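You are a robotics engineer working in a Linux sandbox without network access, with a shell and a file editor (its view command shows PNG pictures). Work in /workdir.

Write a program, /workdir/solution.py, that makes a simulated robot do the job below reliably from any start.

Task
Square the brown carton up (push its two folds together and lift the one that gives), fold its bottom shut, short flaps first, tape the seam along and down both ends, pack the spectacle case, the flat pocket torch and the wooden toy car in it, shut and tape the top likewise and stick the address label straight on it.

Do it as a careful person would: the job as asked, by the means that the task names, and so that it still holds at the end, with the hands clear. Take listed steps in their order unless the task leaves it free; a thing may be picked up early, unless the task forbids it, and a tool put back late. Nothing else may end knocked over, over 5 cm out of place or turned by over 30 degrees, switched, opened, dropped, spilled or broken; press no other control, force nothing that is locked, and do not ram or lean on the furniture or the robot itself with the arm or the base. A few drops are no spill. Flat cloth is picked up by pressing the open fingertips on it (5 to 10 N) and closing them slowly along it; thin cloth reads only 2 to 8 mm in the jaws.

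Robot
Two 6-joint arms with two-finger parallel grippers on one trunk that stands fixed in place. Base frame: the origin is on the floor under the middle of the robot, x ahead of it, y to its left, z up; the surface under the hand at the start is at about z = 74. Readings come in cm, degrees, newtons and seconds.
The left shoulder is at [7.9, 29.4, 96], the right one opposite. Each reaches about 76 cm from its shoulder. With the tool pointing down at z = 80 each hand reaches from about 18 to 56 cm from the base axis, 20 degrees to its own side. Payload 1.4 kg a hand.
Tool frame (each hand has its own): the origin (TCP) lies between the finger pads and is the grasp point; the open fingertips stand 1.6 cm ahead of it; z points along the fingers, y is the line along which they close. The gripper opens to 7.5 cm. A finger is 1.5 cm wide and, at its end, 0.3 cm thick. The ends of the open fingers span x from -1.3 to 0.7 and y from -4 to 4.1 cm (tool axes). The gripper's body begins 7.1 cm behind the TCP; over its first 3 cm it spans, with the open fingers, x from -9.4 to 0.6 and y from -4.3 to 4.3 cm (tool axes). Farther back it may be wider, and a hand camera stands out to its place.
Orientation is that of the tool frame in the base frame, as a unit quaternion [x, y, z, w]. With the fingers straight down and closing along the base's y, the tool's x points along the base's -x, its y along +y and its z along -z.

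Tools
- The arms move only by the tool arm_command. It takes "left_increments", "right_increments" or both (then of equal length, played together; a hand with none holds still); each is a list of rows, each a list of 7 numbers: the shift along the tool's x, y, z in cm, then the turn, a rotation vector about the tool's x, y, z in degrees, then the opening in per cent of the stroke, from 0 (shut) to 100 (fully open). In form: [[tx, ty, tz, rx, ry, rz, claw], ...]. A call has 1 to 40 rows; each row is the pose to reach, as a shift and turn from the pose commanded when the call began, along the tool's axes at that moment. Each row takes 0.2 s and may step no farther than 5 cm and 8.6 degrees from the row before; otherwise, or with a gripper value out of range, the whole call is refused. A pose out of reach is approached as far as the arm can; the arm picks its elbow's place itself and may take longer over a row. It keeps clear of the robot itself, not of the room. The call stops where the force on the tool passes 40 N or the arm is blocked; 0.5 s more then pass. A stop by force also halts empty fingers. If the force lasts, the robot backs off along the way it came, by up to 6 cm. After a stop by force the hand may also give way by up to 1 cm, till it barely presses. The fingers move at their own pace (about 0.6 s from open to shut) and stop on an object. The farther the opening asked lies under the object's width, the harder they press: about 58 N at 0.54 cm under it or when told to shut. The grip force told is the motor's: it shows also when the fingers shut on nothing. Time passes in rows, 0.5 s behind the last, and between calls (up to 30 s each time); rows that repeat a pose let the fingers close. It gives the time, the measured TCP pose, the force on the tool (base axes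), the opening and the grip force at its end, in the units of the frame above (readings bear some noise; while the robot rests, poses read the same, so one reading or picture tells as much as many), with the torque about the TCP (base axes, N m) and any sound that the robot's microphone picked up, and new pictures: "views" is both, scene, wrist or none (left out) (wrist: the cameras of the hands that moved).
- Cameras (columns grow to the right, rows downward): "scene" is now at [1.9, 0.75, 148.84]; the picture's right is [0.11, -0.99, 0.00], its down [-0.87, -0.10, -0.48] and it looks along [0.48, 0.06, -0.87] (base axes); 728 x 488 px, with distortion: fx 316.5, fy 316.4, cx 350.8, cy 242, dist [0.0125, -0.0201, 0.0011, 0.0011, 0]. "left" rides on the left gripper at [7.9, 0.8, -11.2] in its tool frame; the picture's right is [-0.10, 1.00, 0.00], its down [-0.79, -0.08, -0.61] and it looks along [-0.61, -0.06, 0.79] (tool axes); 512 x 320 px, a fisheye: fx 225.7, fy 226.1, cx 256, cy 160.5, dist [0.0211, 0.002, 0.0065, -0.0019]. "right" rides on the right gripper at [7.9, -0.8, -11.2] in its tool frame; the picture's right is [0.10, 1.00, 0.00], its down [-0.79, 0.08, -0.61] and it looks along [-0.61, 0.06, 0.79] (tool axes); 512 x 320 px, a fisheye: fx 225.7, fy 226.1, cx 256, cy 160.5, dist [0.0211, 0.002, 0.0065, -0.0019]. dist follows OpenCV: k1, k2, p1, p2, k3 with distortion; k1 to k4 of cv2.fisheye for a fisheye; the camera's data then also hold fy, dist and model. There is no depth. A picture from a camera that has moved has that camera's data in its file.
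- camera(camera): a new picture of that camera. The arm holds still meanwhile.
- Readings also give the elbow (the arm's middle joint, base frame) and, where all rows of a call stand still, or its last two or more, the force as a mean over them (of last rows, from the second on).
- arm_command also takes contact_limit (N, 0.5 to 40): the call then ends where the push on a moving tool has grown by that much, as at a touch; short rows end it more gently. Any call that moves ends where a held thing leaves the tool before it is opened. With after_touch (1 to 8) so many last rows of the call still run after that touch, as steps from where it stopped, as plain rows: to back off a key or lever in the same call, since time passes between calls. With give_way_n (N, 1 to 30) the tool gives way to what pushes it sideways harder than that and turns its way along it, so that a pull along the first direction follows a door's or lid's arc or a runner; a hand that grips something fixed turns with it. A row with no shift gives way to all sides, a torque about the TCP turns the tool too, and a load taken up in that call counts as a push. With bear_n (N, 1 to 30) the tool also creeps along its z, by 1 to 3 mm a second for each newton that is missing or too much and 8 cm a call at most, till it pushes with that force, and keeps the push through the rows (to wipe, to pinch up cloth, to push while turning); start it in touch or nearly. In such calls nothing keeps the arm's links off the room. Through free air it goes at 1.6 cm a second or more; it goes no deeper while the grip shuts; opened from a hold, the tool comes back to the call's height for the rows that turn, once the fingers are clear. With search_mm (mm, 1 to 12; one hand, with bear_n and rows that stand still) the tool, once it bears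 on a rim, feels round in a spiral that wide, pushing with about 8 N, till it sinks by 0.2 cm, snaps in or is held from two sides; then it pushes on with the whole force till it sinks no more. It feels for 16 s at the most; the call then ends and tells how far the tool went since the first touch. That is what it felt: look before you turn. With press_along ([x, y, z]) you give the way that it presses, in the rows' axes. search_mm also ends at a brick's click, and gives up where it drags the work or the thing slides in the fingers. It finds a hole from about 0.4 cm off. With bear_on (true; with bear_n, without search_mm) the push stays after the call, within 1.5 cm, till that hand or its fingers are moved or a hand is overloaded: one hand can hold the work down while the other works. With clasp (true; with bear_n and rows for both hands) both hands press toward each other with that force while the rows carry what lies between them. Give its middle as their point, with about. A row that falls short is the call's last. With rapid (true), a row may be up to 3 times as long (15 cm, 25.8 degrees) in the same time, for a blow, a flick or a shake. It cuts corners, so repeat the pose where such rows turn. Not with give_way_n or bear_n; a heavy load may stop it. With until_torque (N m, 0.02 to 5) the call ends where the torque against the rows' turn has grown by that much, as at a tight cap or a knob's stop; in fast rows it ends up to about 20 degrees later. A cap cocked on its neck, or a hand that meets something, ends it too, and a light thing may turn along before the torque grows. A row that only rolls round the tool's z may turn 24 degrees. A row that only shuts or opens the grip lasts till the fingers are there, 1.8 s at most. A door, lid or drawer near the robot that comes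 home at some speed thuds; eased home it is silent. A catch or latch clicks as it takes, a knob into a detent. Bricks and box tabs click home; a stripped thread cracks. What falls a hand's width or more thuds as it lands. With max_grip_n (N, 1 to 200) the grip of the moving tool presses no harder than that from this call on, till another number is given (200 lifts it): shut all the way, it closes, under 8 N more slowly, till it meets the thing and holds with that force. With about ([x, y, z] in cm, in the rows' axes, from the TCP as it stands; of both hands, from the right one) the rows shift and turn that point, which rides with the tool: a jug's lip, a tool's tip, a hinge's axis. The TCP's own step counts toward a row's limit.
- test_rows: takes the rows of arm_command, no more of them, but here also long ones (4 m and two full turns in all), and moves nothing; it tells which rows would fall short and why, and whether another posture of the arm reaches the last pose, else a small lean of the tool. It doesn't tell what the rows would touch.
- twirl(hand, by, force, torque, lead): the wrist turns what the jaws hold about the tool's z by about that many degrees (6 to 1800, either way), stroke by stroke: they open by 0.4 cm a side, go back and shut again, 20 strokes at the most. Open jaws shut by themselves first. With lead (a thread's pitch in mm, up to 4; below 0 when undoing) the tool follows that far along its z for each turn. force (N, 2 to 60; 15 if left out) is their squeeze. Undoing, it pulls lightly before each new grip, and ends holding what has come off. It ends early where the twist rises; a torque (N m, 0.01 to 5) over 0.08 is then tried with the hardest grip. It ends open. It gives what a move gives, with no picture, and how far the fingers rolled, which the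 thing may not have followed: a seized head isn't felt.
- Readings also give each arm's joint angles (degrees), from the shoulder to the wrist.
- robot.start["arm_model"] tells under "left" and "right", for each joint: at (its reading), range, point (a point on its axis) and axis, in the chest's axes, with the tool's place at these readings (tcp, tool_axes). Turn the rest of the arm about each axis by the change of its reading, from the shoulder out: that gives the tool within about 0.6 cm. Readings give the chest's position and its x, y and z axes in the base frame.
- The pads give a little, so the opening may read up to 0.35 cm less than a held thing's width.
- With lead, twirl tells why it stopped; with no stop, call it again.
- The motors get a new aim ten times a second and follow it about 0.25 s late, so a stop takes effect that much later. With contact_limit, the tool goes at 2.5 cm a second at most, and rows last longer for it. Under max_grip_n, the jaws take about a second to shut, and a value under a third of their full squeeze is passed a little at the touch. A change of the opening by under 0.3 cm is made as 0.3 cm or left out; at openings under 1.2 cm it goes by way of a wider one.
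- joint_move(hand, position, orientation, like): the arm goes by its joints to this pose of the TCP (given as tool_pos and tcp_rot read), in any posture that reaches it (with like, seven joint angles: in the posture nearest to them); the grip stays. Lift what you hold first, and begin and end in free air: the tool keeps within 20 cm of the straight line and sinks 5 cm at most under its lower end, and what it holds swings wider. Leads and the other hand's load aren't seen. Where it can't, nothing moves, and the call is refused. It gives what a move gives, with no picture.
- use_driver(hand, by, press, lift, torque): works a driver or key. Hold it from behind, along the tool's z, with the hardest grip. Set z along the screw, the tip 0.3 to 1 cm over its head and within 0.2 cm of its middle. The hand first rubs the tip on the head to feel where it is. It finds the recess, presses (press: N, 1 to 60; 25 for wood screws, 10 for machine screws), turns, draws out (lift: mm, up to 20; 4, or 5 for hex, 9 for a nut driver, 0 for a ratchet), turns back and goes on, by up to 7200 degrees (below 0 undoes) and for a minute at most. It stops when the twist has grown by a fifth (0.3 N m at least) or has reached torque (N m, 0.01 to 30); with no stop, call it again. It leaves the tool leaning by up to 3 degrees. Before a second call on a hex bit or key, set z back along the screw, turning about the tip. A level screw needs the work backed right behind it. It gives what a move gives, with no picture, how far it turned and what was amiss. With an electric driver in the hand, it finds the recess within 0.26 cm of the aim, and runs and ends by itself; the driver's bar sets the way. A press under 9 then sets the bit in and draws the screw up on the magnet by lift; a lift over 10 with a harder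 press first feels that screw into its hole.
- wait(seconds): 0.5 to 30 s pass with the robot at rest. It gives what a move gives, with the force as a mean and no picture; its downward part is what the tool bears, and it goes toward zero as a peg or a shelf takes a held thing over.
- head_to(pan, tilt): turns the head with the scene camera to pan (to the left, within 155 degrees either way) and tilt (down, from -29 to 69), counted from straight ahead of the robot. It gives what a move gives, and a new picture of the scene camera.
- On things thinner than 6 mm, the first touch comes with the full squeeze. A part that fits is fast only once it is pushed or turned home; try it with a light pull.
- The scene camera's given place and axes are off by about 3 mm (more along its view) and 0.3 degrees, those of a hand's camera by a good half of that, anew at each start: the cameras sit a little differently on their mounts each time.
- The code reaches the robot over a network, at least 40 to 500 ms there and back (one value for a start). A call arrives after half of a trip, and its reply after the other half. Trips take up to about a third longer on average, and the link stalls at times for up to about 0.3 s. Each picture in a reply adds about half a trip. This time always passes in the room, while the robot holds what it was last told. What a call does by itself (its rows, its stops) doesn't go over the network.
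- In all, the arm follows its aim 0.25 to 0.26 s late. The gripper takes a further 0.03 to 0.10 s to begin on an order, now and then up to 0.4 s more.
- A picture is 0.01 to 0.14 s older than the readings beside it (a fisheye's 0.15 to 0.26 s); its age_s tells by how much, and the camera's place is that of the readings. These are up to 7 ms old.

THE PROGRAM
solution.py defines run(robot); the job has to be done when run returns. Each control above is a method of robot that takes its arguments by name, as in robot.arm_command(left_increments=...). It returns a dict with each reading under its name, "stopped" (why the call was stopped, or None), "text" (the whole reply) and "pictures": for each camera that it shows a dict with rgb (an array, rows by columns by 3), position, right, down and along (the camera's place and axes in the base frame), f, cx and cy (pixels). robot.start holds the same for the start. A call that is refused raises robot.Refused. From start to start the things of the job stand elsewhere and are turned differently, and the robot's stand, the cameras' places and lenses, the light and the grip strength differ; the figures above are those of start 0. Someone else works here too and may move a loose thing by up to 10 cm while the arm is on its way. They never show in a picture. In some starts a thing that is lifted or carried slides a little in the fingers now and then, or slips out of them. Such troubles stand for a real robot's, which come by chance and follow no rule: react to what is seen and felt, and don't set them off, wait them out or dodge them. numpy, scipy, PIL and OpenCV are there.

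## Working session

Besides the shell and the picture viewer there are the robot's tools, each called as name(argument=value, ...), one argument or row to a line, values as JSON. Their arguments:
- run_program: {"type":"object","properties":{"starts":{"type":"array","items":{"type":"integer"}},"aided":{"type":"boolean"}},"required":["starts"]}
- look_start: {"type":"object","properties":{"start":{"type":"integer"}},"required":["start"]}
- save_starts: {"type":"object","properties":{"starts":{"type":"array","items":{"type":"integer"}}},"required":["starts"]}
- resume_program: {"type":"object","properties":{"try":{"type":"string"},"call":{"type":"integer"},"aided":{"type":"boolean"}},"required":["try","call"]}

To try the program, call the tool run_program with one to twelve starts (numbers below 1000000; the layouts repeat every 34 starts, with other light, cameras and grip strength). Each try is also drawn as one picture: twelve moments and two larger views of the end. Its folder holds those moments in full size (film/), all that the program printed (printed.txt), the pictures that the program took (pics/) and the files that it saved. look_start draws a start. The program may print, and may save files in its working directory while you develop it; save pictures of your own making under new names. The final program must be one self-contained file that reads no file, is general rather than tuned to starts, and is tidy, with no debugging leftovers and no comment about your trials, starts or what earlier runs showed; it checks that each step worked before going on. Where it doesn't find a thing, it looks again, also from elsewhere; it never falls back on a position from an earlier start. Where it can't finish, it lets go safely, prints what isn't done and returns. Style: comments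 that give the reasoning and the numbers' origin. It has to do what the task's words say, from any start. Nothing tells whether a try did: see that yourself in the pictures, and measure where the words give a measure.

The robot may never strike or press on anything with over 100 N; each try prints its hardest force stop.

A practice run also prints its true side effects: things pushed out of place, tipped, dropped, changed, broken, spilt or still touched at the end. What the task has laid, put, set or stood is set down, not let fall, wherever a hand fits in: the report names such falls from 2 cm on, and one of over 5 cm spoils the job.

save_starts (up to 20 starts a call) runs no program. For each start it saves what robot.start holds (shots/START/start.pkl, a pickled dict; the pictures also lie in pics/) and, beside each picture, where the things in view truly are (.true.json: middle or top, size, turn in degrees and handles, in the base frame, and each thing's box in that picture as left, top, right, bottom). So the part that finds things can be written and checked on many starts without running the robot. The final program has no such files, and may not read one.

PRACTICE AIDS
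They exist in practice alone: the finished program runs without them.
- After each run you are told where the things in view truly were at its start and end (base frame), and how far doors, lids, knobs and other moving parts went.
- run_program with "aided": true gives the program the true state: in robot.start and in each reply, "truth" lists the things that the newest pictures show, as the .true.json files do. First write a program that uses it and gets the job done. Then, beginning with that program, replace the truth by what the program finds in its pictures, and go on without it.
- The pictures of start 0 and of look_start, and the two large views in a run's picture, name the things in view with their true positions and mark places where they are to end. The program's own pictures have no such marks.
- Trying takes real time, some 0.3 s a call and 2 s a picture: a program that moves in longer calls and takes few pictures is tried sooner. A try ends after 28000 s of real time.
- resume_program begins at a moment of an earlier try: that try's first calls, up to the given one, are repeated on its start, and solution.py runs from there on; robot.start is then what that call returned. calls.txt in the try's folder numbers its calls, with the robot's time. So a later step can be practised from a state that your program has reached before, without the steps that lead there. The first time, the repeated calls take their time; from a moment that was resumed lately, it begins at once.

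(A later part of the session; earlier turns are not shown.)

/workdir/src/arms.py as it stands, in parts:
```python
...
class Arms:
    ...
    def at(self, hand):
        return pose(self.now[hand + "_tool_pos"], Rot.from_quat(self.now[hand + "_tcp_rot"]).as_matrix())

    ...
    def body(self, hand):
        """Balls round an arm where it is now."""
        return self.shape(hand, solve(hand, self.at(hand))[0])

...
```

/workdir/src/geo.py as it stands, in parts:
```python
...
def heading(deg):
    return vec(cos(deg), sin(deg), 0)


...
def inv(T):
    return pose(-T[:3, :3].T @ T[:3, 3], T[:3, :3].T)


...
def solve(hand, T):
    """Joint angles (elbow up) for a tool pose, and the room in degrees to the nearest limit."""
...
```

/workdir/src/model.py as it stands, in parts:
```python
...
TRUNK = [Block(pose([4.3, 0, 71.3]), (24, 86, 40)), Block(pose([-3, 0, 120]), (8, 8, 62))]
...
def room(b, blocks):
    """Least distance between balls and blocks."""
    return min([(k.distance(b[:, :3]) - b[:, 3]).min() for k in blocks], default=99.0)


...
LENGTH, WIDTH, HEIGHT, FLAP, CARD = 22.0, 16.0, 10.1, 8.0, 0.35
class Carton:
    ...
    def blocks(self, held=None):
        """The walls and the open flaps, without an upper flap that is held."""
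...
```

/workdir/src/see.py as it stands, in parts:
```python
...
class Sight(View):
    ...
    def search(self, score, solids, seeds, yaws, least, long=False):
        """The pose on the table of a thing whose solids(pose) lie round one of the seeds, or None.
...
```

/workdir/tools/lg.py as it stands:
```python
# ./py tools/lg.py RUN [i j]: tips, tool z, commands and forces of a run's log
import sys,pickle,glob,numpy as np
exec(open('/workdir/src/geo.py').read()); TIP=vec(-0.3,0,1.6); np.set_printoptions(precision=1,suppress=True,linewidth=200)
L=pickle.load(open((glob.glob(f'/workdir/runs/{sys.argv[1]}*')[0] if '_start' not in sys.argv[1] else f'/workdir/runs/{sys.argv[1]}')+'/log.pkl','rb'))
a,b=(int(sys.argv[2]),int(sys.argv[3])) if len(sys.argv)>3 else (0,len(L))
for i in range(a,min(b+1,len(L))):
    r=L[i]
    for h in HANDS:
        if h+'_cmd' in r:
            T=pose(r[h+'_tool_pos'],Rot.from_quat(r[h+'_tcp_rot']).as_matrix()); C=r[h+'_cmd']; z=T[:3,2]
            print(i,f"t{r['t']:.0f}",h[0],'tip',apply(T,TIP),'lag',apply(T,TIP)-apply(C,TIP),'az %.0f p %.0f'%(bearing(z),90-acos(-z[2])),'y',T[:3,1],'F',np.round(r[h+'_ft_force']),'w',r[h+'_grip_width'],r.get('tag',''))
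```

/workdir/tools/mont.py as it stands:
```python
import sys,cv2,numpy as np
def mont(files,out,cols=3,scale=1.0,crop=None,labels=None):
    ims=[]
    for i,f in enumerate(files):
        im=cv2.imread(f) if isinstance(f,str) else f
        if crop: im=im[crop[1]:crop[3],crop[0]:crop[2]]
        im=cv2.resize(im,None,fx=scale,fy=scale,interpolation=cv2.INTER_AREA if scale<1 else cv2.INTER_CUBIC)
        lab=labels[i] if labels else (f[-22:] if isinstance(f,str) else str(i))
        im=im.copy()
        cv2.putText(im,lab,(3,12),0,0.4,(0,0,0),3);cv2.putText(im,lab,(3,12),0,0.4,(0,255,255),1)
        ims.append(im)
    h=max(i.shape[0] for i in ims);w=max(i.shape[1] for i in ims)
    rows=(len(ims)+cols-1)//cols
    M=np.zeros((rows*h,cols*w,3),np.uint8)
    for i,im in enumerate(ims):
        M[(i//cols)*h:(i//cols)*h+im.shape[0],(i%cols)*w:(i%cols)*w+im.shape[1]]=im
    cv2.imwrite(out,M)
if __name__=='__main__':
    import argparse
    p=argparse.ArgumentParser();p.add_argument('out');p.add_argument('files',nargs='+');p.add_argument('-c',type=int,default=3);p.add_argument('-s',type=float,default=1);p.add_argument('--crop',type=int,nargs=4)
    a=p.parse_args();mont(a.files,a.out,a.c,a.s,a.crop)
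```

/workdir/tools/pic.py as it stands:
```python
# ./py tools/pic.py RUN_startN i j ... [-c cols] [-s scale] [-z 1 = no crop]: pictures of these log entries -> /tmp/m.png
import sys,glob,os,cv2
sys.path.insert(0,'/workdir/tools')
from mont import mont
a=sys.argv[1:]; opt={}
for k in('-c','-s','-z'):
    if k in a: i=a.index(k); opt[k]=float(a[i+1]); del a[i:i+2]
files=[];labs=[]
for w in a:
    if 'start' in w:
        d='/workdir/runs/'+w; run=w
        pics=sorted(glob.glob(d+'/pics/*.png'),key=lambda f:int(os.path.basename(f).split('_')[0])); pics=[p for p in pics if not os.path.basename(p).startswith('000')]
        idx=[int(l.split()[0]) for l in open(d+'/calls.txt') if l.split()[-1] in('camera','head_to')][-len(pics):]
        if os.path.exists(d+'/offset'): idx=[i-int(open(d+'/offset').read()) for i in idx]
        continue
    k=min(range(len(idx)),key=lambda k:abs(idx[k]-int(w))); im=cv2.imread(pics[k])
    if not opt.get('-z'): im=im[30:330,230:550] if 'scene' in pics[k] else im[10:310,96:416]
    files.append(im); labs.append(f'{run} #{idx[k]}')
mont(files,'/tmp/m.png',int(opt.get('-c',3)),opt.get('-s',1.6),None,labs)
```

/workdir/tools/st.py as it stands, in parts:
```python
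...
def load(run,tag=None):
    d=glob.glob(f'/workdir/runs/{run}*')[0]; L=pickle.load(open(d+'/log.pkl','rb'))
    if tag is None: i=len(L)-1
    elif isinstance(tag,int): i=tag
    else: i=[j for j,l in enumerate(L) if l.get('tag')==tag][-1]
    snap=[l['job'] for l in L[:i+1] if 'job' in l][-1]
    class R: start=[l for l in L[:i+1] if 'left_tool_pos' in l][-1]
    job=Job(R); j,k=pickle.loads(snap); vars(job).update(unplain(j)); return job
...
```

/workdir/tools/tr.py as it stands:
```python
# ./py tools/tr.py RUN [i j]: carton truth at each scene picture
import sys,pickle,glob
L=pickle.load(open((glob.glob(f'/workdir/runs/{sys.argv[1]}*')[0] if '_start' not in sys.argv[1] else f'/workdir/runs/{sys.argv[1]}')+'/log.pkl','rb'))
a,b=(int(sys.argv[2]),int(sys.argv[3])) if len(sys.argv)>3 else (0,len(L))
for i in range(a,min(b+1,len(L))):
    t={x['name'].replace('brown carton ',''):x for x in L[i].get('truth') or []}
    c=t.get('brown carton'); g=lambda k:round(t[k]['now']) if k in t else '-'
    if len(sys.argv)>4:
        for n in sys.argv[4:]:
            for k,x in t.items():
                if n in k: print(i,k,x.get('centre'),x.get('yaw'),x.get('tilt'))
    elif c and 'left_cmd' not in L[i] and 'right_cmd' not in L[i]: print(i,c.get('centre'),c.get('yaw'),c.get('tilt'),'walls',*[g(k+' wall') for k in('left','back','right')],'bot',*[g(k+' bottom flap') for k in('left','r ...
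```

```bash
cd /workdir && cat tools/tape.py; cat > tools/wallstart.py <<'EOF'
# start wall: true place, lean, push from wrist torque, rip
import sys,subprocess,re,glob,os,pickle,numpy as np
exec(open('/workdir/src/geo.py').read())
for d in sorted(glob.glob('/workdir/runs/*_start*')):
    run=os.path.basename(d)
    if run<sys.argv[1] or not os.path.exists(d+'/log.pkl'): continue
    L=pickle.load(open(d+'/log.pkl','rb'))
    for a in [i for i,l in enumerate(L) if l.get('tag')=='press_long_flaps']:
        if a+16>=len(L): continue
        out=subprocess.run(['/workdir/py','/workdir/tools/tape.py',run,str(a+2),str(a+16)],capture_output=True,text=True).stdout
        cells=[]
        for l in out.split('\n'):
            m=re.search(r'^(\d+) R .*TRUE \[\s*(\S+)\s+(\S+)\s+(\S+?)\s*\] lean (\S+) yaw (\S+) tip (\S+)',l)
            if not m: continue
            i=int(m[1]); s,n,z=map(float,m.groups()[1:4])
            if z>0.3 or s>-11: continue
            tq=np.array(L[i]['right_wrist_torque'])@heading(35)
            cells.append(f"{s:.1f},{n:+.1f},{z:.0f}/{m[5]}/{tq:.2f}"+('R' if 'rip' in l.split(' L ')[-1] else ''))
        print(run,a,' '.join(cells[:7]))
EOF
./py tools/wallstart.py 064
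```

```text
# ./py tools/tape.py RUN i j : roller (read, true) in the seam frame; true is relative to the true carton
import sys
exec(open('/workdir/tools/st.py').read())
from scipy.optimize import least_squares
run=sys.argv[1]; a,b=int(sys.argv[2]),int(sys.argv[3]); L=pickle.load(open(f'/workdir/runs/{run}/log.pkl','rb')); job=load(run,a); seam=Seam(job.carton)
B=np.column_stack([seam.way,cross(Z,seam.way),Z]); MID=vec(-14.15,5,0); HANDLE=vec(-8.85,-1.8,0)
for l in L:
    g={x['name']:x for x in l.get('truth') or []}.get('blue tape gun')
    if g and abs(g.get('tilt',0))<2 and g['centre'][2]<78 and 'handles' in g: HANDLE=rot(Z,-g['yaw'])@(vec(*g['handles'][0])-vec(*g['centre'])); break
def true_gun(g,G):
    def f(r):
        R=Rot.from_rotvec(r).as_matrix()@G[:3,:3]
        return [*((R@HANDLE-(vec(*g['handles'][0])-vec(*g['centre'])))/0.05),(acos(R[2,2])-g.get('tilt',0))/0.4,wrap(bearing(R[:,0])-g['yaw'])/0.4*min(1,3*np.hypot(*R[:2,0])),*(r/0.2)]
    R=Rot.from_rotvec(least_squares(f,np.zeros(3)).x).as_matrix()@G[:3,:3]
    return pose(vec(*g['centre'])-R@MID,R)
for i in range(a,b+1):
    l=L[i]
    if 'right_tool_pos' not in l: continue
    job.now=l; G=job.at('right')@inv(TAPING_GRIP); t={x['name']:x for x in l.get('truth') or []}; g=t.get('blue tape gun'); c=t.get('brown carton')
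    s=f"{i} {'LR'['right_cmd' in l]} roller {(G[:3,3]-seam.top)@B} lean {90-acos(G[:3,0]@seam.way):.0f} F {(job.force('right')@B).round()}"
    if g and c and 'handles' in g:
        T=true_gun(g,G); box=(vec(*c['centre'])-job.carton.side(3)[0])@B; dy=wrap(c['yaw']-bearing(job.carton.seam),180); p=(T[:3,3]-seam.top)@B-box*[1,1,0]; p[1]-=p[0]*sin(dy)
        s+=f" TRUE {p} lean {90-acos(T[:3,0]@seam.way):.0f} yaw {90-acos(T[:3,2]@seam.way):.0f} tip {90-acos(T[2,2]):.0f} box {box[:2]} {dy:.0f}"
    print(s,f"L {job.tip('left')[2]-seam.top[2]:.1f} {job.force('left')[2]:.0f}",l['text'].partition('heard:')[2].split('\n')[0])
072_start17 280 -14.2,+1.1,-5/17/0.01 -12.5,+0.6,-6/11/-0.96R -12.6,+1.1,-5/16/-0.68 -12.5,+1.2,-2/17/-0.71 -12.5,+1.2,-1/16/-0.60 -12.5,+1.2,-1/17/-0.64 -12.6,+1.2,-0/16/-0.55
072_start17 329 -14.4,+1.1,-5/17/-0.06 -12.5,+0.4,-6/11/-0.89R -12.4,+0.9,-5/16/-0.70 -12.5,+0.9,-1/16/-0.69 -12.4,+0.8,-1/17/-0.54 -12.6,+0.8,-1/16/-0.59 -12.4,+0.8,-0/17/-0.49
072_start17 377 -14.4,+1.4,-5/17/0.01 -12.6,+1.0,-6/11/-0.92 -12.7,+1.5,-5/16/-0.64 -12.7,+1.5,-2/16/-0.65 -12.7,+1.7,-1/17/-0.57 -12.7,+1.7,-0/17/-0.57 -12.5,+1.5,-0/17/-0.46
072_start3 144 -15.7,-0.2,-5/11/0.04 -12.3,-0.8,-5/8/-0.70 -12.4,-0.5,-5/9/-0.69 -12.4,-0.5,-1/9/-0.64 -12.5,-0.3,-1/9/-0.65 -12.3,-0.5,-0/10/-0.63 -12.2,-0.4,0/10/-0.45
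074_start20 195 -12.6,-1.1,-7/8/-0.51 -12.6,-1.1,-7/8/-0.73 -12.4,-1.4,-3/8/-0.72 -12.4,-1.4,-3/8/-0.55 -12.5,-1.2,-2/8/-0.60 -12.5,-1.2,-2/8/-0.59 -12.6,-1.2,-1/8/-0.62
074_start20 253 -16.6,-0.5,-7/9/-0.00 -12.5,-0.9,-7/8/-0.62 -12.4,-0.7,-7/7/-0.75 -12.4,-0.9,-3/7/-0.79R -12.4,-0.9,-3/7/-0.74 -12.4,-0.9,-2/7/-0.74 -12.5,-0.9,-2/7/-0.72
074_start20 313 -12.5,-0.6,-7/7/-0.53 -12.6,-0.8,-7/7/-0.74 -12.5,-0.8,-3/7/-0.76R -12.5,-0.9,-3/7/-0.66 -12.6,-0.7,-2/7/-0.67 -12.6,-0.7,-2/7/-0.66 -12.6,-0.6,-2/7/-0.70
074_start3 199 -16.2,-0.5,-5/10/-0.03 -12.8,-0.8,-5/7/-0.70R -12.6,-0.6,-5/9/-0.66 -12.6,-0.4,-2/10/-0.68 -12.7,-0.6,-1/10/-0.58 -12.6,-0.6,-1/10/-0.59 -12.5,-0.4,-0/10/-0.42
074_start3 251 -16.3,-1.7,-5/10/0.02 -12.8,-1.8,-5/7/-0.64R -12.7,-1.7,-5/9/-0.73 -12.7,-1.4,-2/9/-0.68 -12.7,-1.4,-1/9/-0.59 -12.7,-1.5,-1/9/-0.59 -12.7,-1.6,-0/9/-0.57
074_start3 307 -12.5,-0.7,-5/8/-0.69R -12.5,-0.3,-5/9/-0.71 -12.6,-0.2,-1/10/-0.64R -12.7,-0.4,-1/9/-0.59 -12.7,-0.4,-0/9/-0.60
075_start17 212 -14.3,+1.7,-5/17/-0.04 -12.5,+1.0,-6/11/-0.96 -12.6,+1.4,-6/16/-0.66 -12.6,+1.6,-2/16/-0.72 -12.6,+1.4,-2/16/-0.56 -12.6,+1.4,-1/16/-0.54 -12.6,+1.4,-1/16/-0.57
075_start3 163 -16.0,+0.3,-5/11/0.06 -12.6,+0.0,-5/8/-0.71R -12.8,+0.2,-5/9/-0.70 -12.6,+0.2,-1/10/-0.68 -12.6,+0.2,-1/10/-0.58R -12.6,+0.3,-0/10/-0.62 -12.4,+0.0,0/10/-0.37
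076_start0 279 
076_start17 233 -15.0,-0.6,-6/17/0.00 -12.5,-1.1,-6/11/-0.91 -12.6,-0.6,-5/16/-0.72 -12.6,-0.6,-2/16/-0.67 -12.6,-0.7,-1/16/-0.61 -12.6,-0.5,-1/16/-0.65 -12.5,-0.5,-0/17/-0.57
076_start17 293 -14.9,-0.6,-6/17/0.04 -12.5,-0.9,-6/11/-0.90 -12.7,-0.5,-6/15/-0.71 -12.4,-0.2,-2/16/-0.67R -12.4,-0.4,-2/17/-0.58 -12.5,-0.5,-1/16/-0.64 -12.5,-0.5,-1/16/-0.66
076_start22 190 -18.1,-1.1,-5/11/0.10 -12.9,-0.8,-6/10/-0.65 -13.0,-0.9,-6/11/-0.68 -13.0,-1.0,-2/11/-0.68 -13.0,-1.0,-2/11/-0.57 -13.0,-1.0,-2/11/-0.57 -13.0,-1.0,-1/11/-0.59
076_start3 171 -16.9,+0.2,-5/10/0.06 -12.7,-0.2,-5/7/-0.69R -12.6,-0.2,-5/9/-0.70 -12.5,+0.1,-1/10/-0.69 -12.7,+0.1,-1/9/-0.61 -12.7,+0.1,-0/9/-0.58R -12.4,-0.1,0/10/-0.35
```

```bash
cd /workdir && ./py tools/lg.py 076_start17 386 396 | cut -c1-140; ./py tools/lg.py 076_start17 420 446 | cut -c1-140;  ./py tools/tr.py 076_start17 360 450 | cut -c1-140; ./py tools/tr.py 076_start17 395 450 case torch car | tail -12; ls runs/076_start17 runs/076_start17/film; ./py tools/pic.py 076_start17 387 396 422 431 441 -c 3 -s 1
```

```text
387 t861 r tip [ 45.3 -22.7  95.9] lag [-0.  -0.1 -0. ] az 35 p 84 y [0.8 0.6 0.1] F [3. 0. 1.] w 5.15 
388 t863 r tip [ 45.4 -22.8  84. ] lag [-0.  -0.2  0.1] az 76 p 90 y [0.8 0.5 0. ] F [-1. -1.  0.] w 5.15 
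389 t866 r tip [ 49.4 -22.2  76.8] lag [-0.1 -0.2  0.3] az 31 p 80 y [0.8 0.5 0.2] F [-0. -1.  2.] w 5.15 
390 t867 r tip [ 49.4 -22.2  76.6] lag [-0.1 -0.2  0.3] az 31 p 80 y [0.8 0.5 0.2] F [-3. -0.  4.] w 5.18 
391 t868 r tip [ 49.6 -22.2  76.4] lag [ 0.1 -0.2  0.5] az 30 p 80 y [0.8 0.5 0.2] F [-4. -0.  5.] w 5.15 
392 t869 r tip [ 49.9 -22.2  76.3] lag [ 0.4 -0.2  0.7] az 29 p 79 y [0.8 0.5 0.2] F [-2.  0.  6.] w 5.15 
393 t870 r tip [ 50.  -22.2  76.2] lag [ 0.5 -0.2  0.8] az 28 p 79 y [0.8 0.5 0.2] F [-4. -1.  8.] w 5.15 
394 t872 r tip [ 50.4 -22.1  76.1] lag [ 0.9 -0.1  0.7] az 28 p 78 y [0.8 0.5 0.2] F [-2.  1.  3.] w 6.14 
395 t876 r tip [ 45.3 -22.7  95.8] lag [ 0.  -0.  -0.1] az 31 p 84 y [0.8 0.5 0.1] F [-2. -0. -1.] w 6.14 
421 t930 r tip [ 45.9 -23.5  96. ] lag [-0.  -0.2 -0.1] az 34 p 84 y [0.9 0.5 0.1] F [-1.  0. -1.] w 5.06 
422 t933 r tip [ 45.9 -23.3  84.3] lag [-0.1 -0.2  0.2] az 70 p 89 y [0.9 0.5 0. ] F [-2. -0. -2.] w 5.06 
423 t936 r tip [ 49.8 -23.3  80. ] lag [-0.1 -0.2  0.2] az 21 p 88 y [0.9 0.5 0. ] F [-0.  0. -1.] w 5.06 
424 t936 r tip [ 49.7 -23.3  79.6] lag [-0.1 -0.2  0.1] az 23 p 88 y [0.9 0.5 0. ] F [-0.  0. -0.] w 5.06 
425 t937 r tip [ 49.8 -23.3  79.3] lag [-0.1 -0.2  0.1] az 23 p 88 y [0.9 0.5 0. ] F [ 0. -0. -1.] w 5.06 
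426 t938 r tip [ 49.7 -23.3  79.1] lag [-0.1 -0.2  0.2] az 24 p 88 y [0.9 0.5 0. ] F [ 0. -1.  1.] w 5.02 
427 t939 r tip [ 49.7 -23.3  78.9] lag [-0.2 -0.2  0.3] az 24 p 88 y [0.9 0.5 0. ] F [ 1. -1.  3.] w 5.02 
428 t940 r tip [ 49.7 -23.2  78.8] lag [-0.2 -0.2  0.5] az 28 p 88 y [0.9 0.5 0. ] F [-0.  0.  5.] w 4.99 
429 t941 r tip [ 49.7 -23.2  78.4] lag [-0.2 -0.1  0.1] az 25 p 88 y [0.9 0.5 0. ] F [0. 0. 0.] w 5.98 
430 t945 r tip [ 46.  -23.5  95.6] lag [ 0.1 -0.1 -0.3] az 30 p 84 y [0.9 0.5 0.1] F [-0.  0. -2.] w 5.98 
432 t949 r tip [30.2  8.9 79.9] lag [-0.2 -0.2  0.3] az 138 p 90 y [-0.5  0.9  0. ] F [1. 3. 0.] w 7.49 
434 t950 r tip [30.7 10.6 79.6] lag [-0.1  0.1  0.2] az 39 p 89 y [-0.6  0.8  0. ] F [-2. -4. -0.] w 7.49 
435 t951 r tip [30.4 10.  79.4] lag [-0.2 -0.2  0.1] az -91 p 90 y [-0.6  0.8 -0. ] F [ 1.  4. -1.] w 7.49 
436 t952 r tip [30.7 10.4 79.7] lag [-0.1  0.   0.2] az 17 p 90 y [-0.6  0.8 -0. ] F [-3. -5.  1.] w 7.49 
437 t954 r tip [30.6 10.1 75.1] lag [-0.1 -0.1  0.2] az -163 p 90 y [-0.6  0.8  0. ] F [-0. -1.  1.] w 7.49 
438 t957 r tip [30.6 10.1 74.9] lag [-0.1 -0.1  0. ] az -145 p 90 y [-0.6  0.8 -0. ] F [1. 2. 0.] w 3.36 
439 t958 r tip [30.6 10.1 79.2] lag [-0.1 -0.1 -0.2] az -145 p 90 y [-0.6  0.8 -0. ] F [-0.  0. -2.] w 3.36 
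440 t963 r tip [ 46.4 -22.7  95.8] lag [-0.1 -0.1 -0.1] az 29 p 84 y [0.9 0.5 0.1] F [0. 0. 0.] w 3.36 
442 t964 r tip [ 46.4 -22.5  96. ] lag [-0.1 -0.1 -0.1] az 26 p 84 y [0.9 0.4 0.1] F [ 2. -0. -1.] w 3.36 
443 t967 r tip [ 46.5 -22.5  84.3] lag [-0.1  0.   0.2] az 13 p 90 y [0.9 0.5 0. ] F [ 1. -0.  0.] w 3.36 
444 t971 r tip [ 47.  -24.4  81.2] lag [2.9 1.6 4.8] az 148 p 88 y [ 0.9  0.4 -0. ] F [-2. -0.  3.] w 3.36 
363 [52.9, -18.9, 79.2] -56.0 90 walls - 90 - bot - - - - top - - - 0 turn_over
365 [52.9, -18.9, 79.2] -56.0 90 walls 90 90 - bot 90 - - - top -1 - - 0 
371 [52.9, -18.9, 79.2] -56.0 90 walls 90 90 - bot 90 90 90 90 top -1 - -5 0 
378 [52.9, -18.9, 79.2] -56.0 90 walls - 90 - bot - - - - top - - - 0 moved spectacle case
380 [53.5, -19.7, 79.2] -58.0 90 walls 90 90 90 bot 90 90 90 90 top 1 - -5 0 
386 [53.5, -19.7, 79.2] -58.0 90 walls 90 90 90 bot 90 - 90 90 top 1 1 -5 0 
396 [54.2, -19.4, 79.2] -63.0 90 walls 90 90 90 bot 90 - 90 90 top 1 -1 -7 0 pack_good spectacle case
399 [54.2, -19.4, 79.2] -63.0 90 walls 90 90 - bot 90 90 90 90 top 1 - -7 0 
405 [54.2, -19.4, 79.2] -63.0 90 walls 90 90 - bot 90 90 90 90 top 1 - -7 0 
412 [54.2, -19.4, 79.2] -63.0 90 walls - - - bot - - - - top - - - 0 moved flat pocket torch
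414 [54.2, -19.4, 79.2] -63.0 90 walls 90 90 - bot 90 90 90 90 top 1 - -7 0 
420 [54.2, -19.4, 79.2] -63.0 90 walls 90 90 90 bot 90 - 90 90 top 1 -1 -7 0 
431 [54.6, -19.8, 79.2] -63.0 90 walls 90 90 90 bot 90 - 90 90 top 1 -2 -7 0 pack_good flat pocket torch
433 [54.6, -19.8, 79.2] -63.0 90 walls 90 90 - bot 90 90 90 90 top 1 - -7 0 
441 [54.6, -19.8, 79.2] -63.0 90 walls 90 90 90 bot 90 - 90 90 top 1 -2 -7 0 
445 [54.6, -19.8, 79.2] -63.0 90 walls 90 90 - bot 90 - - - top 1 - -7 - 
443 spectacle case [50.2, -22.4, 76.4] 117.0 0
443 flat pocket torch [50.0, -23.9, 79.6] -64.0 0
443 brown carton [54.6, -19.8, 79.2] -63.0 90
443 wooden toy car [46.7, -22.9, 85.4] 111.0 2
444 spectacle case [50.2, -22.4, 76.4] 116.0 0
444 flat pocket torch [50.0, -23.9, 79.6] -65.0 0
444 brown carton [54.6, -19.8, 79.2] -63.0 90
444 wooden toy car [47.5, -24.7, 82.8] 111.0 6
445 flat pocket torch [50.0, -23.9, 79.6] -65.0 0
445 brown carton [54.6, -19.8, 79.2] -63.0 90
445 wooden toy car [47.2, -24.8, 82.8] 111.0 6
445 carton leaflet [78.9, -14.1, 87.3] -96.0 0
runs/076_start17:
calls.txt
film
film.png
log.pkl
pics
printed.txt
solution.py

runs/076_start17/film:
00_0s.png
01_94s.png
02_255s.png
03_354s.png
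04_453s.png
05_528s.png
06_655s.png
07_741s.png
08_782s.png
09_815s.png
10_929s.png
11_974s.png
```

```bash
cd /workdir && cat tools/pic.py; ls runs/076_start17/pics | tail -24 | tr '\n' ' '; ./py tools/pic.py 076_start17 396 431 441 -c 3 -s 1
```

```text
# ./py tools/pic.py RUN_startN i j ... [-c cols] [-s scale] [-z 1 = no crop]: pictures of these log entries -> /tmp/m.png
import sys,glob,os,cv2
sys.path.insert(0,'/workdir/tools')
from mont import mont
a=sys.argv[1:]; opt={}
for k in('-c','-s','-z'):
    if k in a: i=a.index(k); opt[k]=float(a[i+1]); del a[i:i+2]
files=[];labs=[]
for w in a:
    if 'start' in w:
        d='/workdir/runs/'+w; run=w
        pics=sorted(glob.glob(d+'/pics/*.png'),key=lambda f:int(os.path.basename(f).split('_')[0])); pics=[p for p in pics if not os.path.basename(p).startswith('000')]
        idx=[int(l.split()[0]) for l in open(d+'/calls.txt') if l.split()[-1] in('camera','head_to')][-len(pics):]
        if os.path.exists(d+'/offset'): idx=[i-int(open(d+'/offset').read()) for i in idx]
        continue
    k=min(range(len(idx)),key=lambda k:abs(idx[k]-int(w))); im=cv2.imread(pics[k])
    if not opt.get('-z'): im=im[30:330,230:550] if 'scene' in pics[k] else im[10:310,96:416]
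    files.append(im); labs.append(f'{run} #{idx[k]}')
mont(files,'/tmp/m.png',int(opt.get('-c',3)),opt.get('-s',1.6),None,labs)
414_right.json 414_right.png 420_scene.json 420_scene.png 430_right.json 430_right.png 433_left.json 433_left.png 439_scene.json 439_scene.png 446_scene.json 446_scene.png 448_right.json 448_right.png 454_scene.json 454_scene.png 465_right.json 465_right.png 467_right.json 467_right.png 475_scene.json 475_scene.png 479_scene.json 479_scene.png 
```

View /workdir/runs/076_start17/film/11_974s.png

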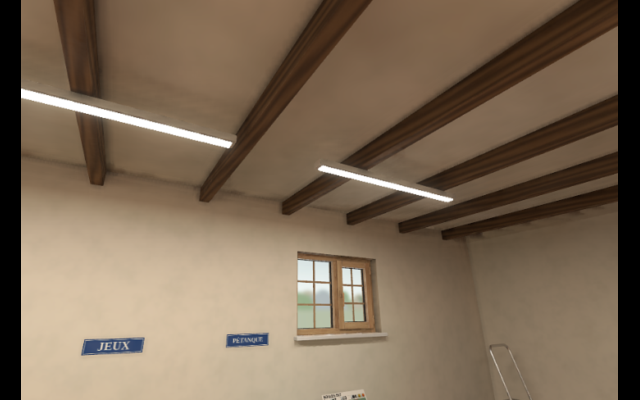

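```bash
cd /workdir && ./py tools/pic.py 076_start17 386 396 431 420 441 -c 3 -s 1.3
```

```text
(no output)
```

View /tmp/m.png

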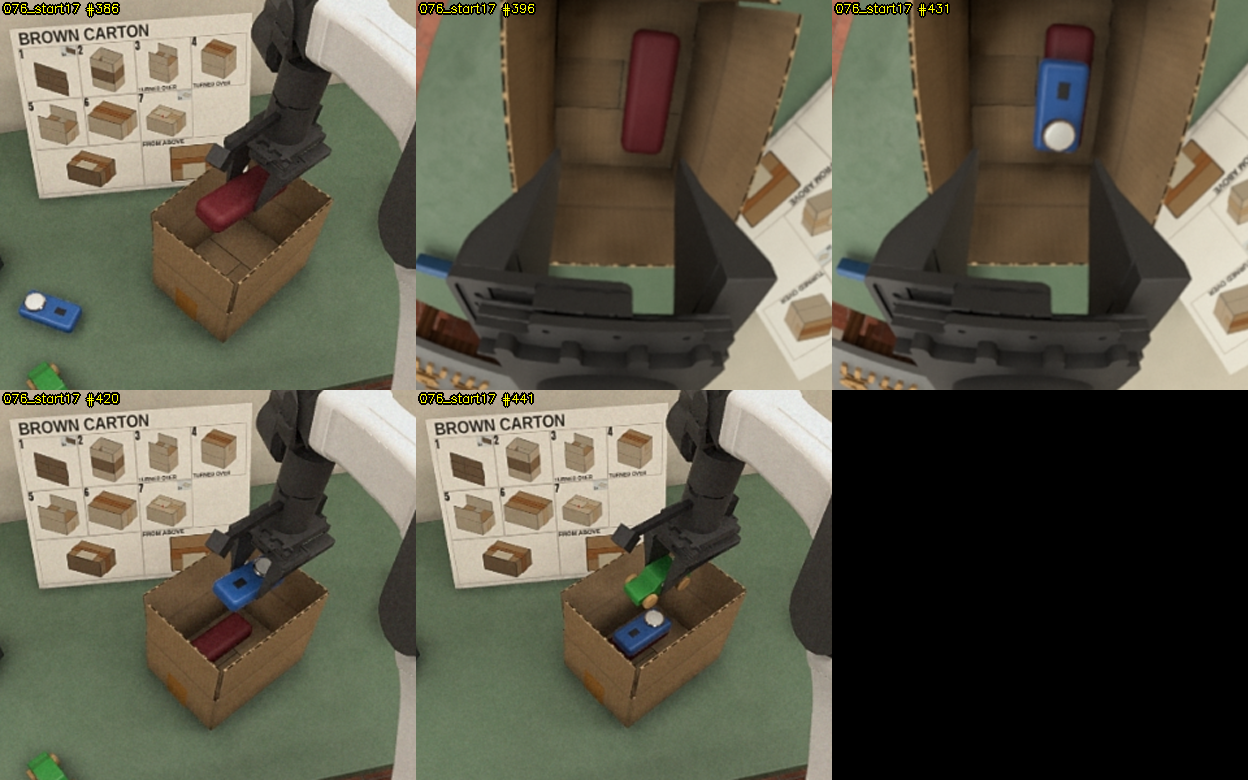

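```bash
cd /workdir && cat tools/st.py; cat > /tmp/a.py <<'EOF'
exec(open('/workdir/tools/st.py').read())
run='076_start17'; L=pickle.load(open(f'/workdir/runs/{run}/log.pkl','rb')); job=load(run,393); job.now=L[393]
b=job.body('right'); q=solve('right',job.at('right'))[0]; print(q, L[393]['right_joint angles'] if 'right_joint angles' in L[393] else [k for k in L[393]])
c=job.carton
for x in b[-21:]:
    p=inv(c.T)@np.append(x[:3],1); print(p[:3]+[0,0,HEIGHT/2],x[3],'carton %.1f'%room(x[None],c.blocks()),'trunk %.1f'%room(x[None],TRUNK),{n:round(room(x[None],k),1) for n,k in job.blocks.items() if n=='leaflet'})
print(L[394]['text'][-600:])
EOF
./py /tmp/a.py
```

```text
# exec(open('tools/st.py').read()); job=load('063','lay_gun_down')
import pickle,glob
exec(open('/workdir/solution.py').read().split("RESUME='")[0].split("RESUME=b")[0])
def load(run,tag=None):
    d=glob.glob(f'/workdir/runs/{run}*')[0]; L=pickle.load(open(d+'/log.pkl','rb'))
    if tag is None: i=len(L)-1
    elif isinstance(tag,int): i=tag
    else: i=[j for j,l in enumerate(L) if l.get('tag')==tag][-1]
    snap=[l['job'] for l in L[:i+1] if 'job' in l][-1]
    class R: start=[l for l in L[:i+1] if 'left_tool_pos' in l][-1]
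    job=Job(R); j,k=pickle.loads(snap); vars(job).update(unplain(j)); return job
def sight_at(run,i,cam='scene'):
    import json
    d=glob.glob(f'/workdir/runs/{run}*')[0]; pics=[p for p in sorted(glob.glob(d+'/pics/*.png'),key=lambda f:int(os.path.basename(f).split('_')[0])) if not os.path.basename(p).startswith('000')]
    idx=[int(l.split()[0]) for l in open(d+'/calls.txt') if l.split()[-1] in('camera','head_to')][-len(pics):]
    p=min((abs(k-i),p) for k,p in zip(idx,pics) if cam in os.path.basename(p))[1]
    j=json.load(open(p[:-4]+'.json')); j['rgb']=cv2.imread(p)[...,::-1].copy(); c=table_colour(j['rgb'])
    return Sight(j,c if c is not None else load(run,i).colours['scene'],None if cam=='scene' else load(run,i).at(cam)[:3,3])
[ 3.6 44.8  0.8 34.6  4.5 60.5] [3.6, 44.7, 0.0, 90.9, 34.5, 85.5, 60.5]
[ 0.9 -0.8 11. ] 1.4 carton 5.8 trunk 28.3 {'leaflet': np.float64(22.8)}
[ 0.8  2.2 11.6] 1.4 carton 4.4 trunk 30.8 {'leaflet': np.float64(21.0)}
[ 0.7  5.3 12.2] 1.4 carton 1.3 trunk 33.3 {'leaflet': np.float64(19.3)}
[ 4.7 -0.6 11.1] 1.4 carton 4.9 trunk 30.4 {'leaflet': np.float64(20.7)}
[ 4.6  2.4 11.6] 1.4 carton 4.2 trunk 32.9 {'leaflet': np.float64(19.0)}
[ 4.4  5.5 12.2] 1.4 carton 1.1 trunk 35.4 {'leaflet': np.float64(17.2)}
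[ 8.5 -0.5 11.1] 1.4 carton 1.1 trunk 32.4 {'leaflet': np.float64(18.7)}
[ 8.4  2.6 11.7] 1.4 carton 1.2 trunk 35.0 {'leaflet': np.float64(17.0)}
[ 8.2  5.6 12.3] 1.4 carton 1.0 trunk 37.5 {'leaflet': np.float64(15.2)}
[ 4.6  1.6 15.8] 3.6 carton 2.8 trunk 30.0 {'leaflet': np.float64(19.5)}
[ 4.5  0.8 19.8] 4.0 carton 2.8 trunk 29.0 {'leaflet': np.float64(21.7)}
[-2.8  1.4 14.9] 1.0 carton 5.6 trunk 28.6 {'leaflet': np.float64(25.5)}
[-8.   1.2 14.9] 2.4 carton 0.6 trunk 24.4 {'leaflet': np.float64(26.9)}
[ 7.7  7.  21. ] 3.3 carton -0.2 trunk 36.7 {'leaflet': np.float64(17.1)}
[ 3.9 -0.3 27.1] 4.5 carton 7.3 trunk 28.7 {'leaflet': np.float64(26.0)}
[ -5.9 -19.3  40.4] 5.5 carton 19.4 trunk 20.1 {'leaflet': np.float64(50.0)}
[ -3.4 -14.6  37.1] 4.5 carton 15.5 trunk 21.0 {'leaflet': np.float64(44.7)}
[-1.  -9.8 33.8] 4.5 carton 11.2 trunk 22.4 {'leaflet': np.float64(38.5)}
[ 1.5 -5.1 30.4] 4.5 carton 8.2 trunk 25.0 {'leaflet': np.float64(32.2)}
[-10.1 -27.6  31. ] 4.0 carton 19.2 trunk 10.1 {'leaflet': np.float64(54.6)}
[ -8.  -23.5  35.7] 4.0 carton 19.2 trunk 15.6 {'leaflet': np.float64(53.0)}
31]
right_tool_pos: [49.96, -22.04, 77.66]
right_tcp_rot: [0.469, 0.877, 0.086, 0.058]
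right_ft_force: [-2.5, 0.8, 3.1]
right_mean force: [-3.19, -0.14, 4.53]
right_wrist_torque: [-0.08, -0.5, -0.19]
right_grip_width: 6.14
right_finger_force: 0.1
right_joint angles: [3.5, 44.9, 0.0, 90.9, 33.2, 85.1, 60.3]
right_elbow: [26.61, -28.7, 114.72]
right joints allow a turn about the tool's z of: [50.0, -180.0]
the right forearm leant on something, up to 11 N
chest position: [-0.01, 0.01, 96.0]
chest axes: [[1.0, 0.0, 0.0002], [0.0, 1.0, -0.0001], [-0.0002, 0.0001, 1.0]]
head pan, tilt: [-11.9, 58.0]
```

```bash
cd /workdir && ./py tools/pic.py 076_start22 158 161 164 076_start20 172 076_start3 146 076_start1 202 -c 3 -s 1.5; ./py tools/lg.py 076_start22 156 164
```

```text
157 t455 l tip [ 28.2 -22.9 101.9] lag [-0. -0. -0.] az -59 p 1 y [0.8 0.5 0.3] F [-1.  2.  0.] w 5.47 
159 t458 l tip [ 29.4 -22.1  97.7] lag [ 0.  -0.   0.1] az -58 p -0 y [0.8 0.5 0.3] F [ 0. -0.  1.] w 5.47 
160 t460 l tip [ 29.4 -22.1  97.7] lag [0.  0.  0.1] az -59 p -0 y [0.8 0.5 0.3] F [-0.  0.  3.] w 0.27 
162 t462 l tip [ 30.5 -22.1  97.7] lag [0.  0.  0.1] az -60 p -0 y [0.8 0.5 0.3] F [-1.  0.  1.] w 0.27 
163 t468 l tip [ 36.8 -18.5  96.3] lag [ 0.1 -0.1  2.9] az -59 p -7 y [ 0.3  0.1 -0.9] F [-4.  2. 11.] w 0.27 
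```

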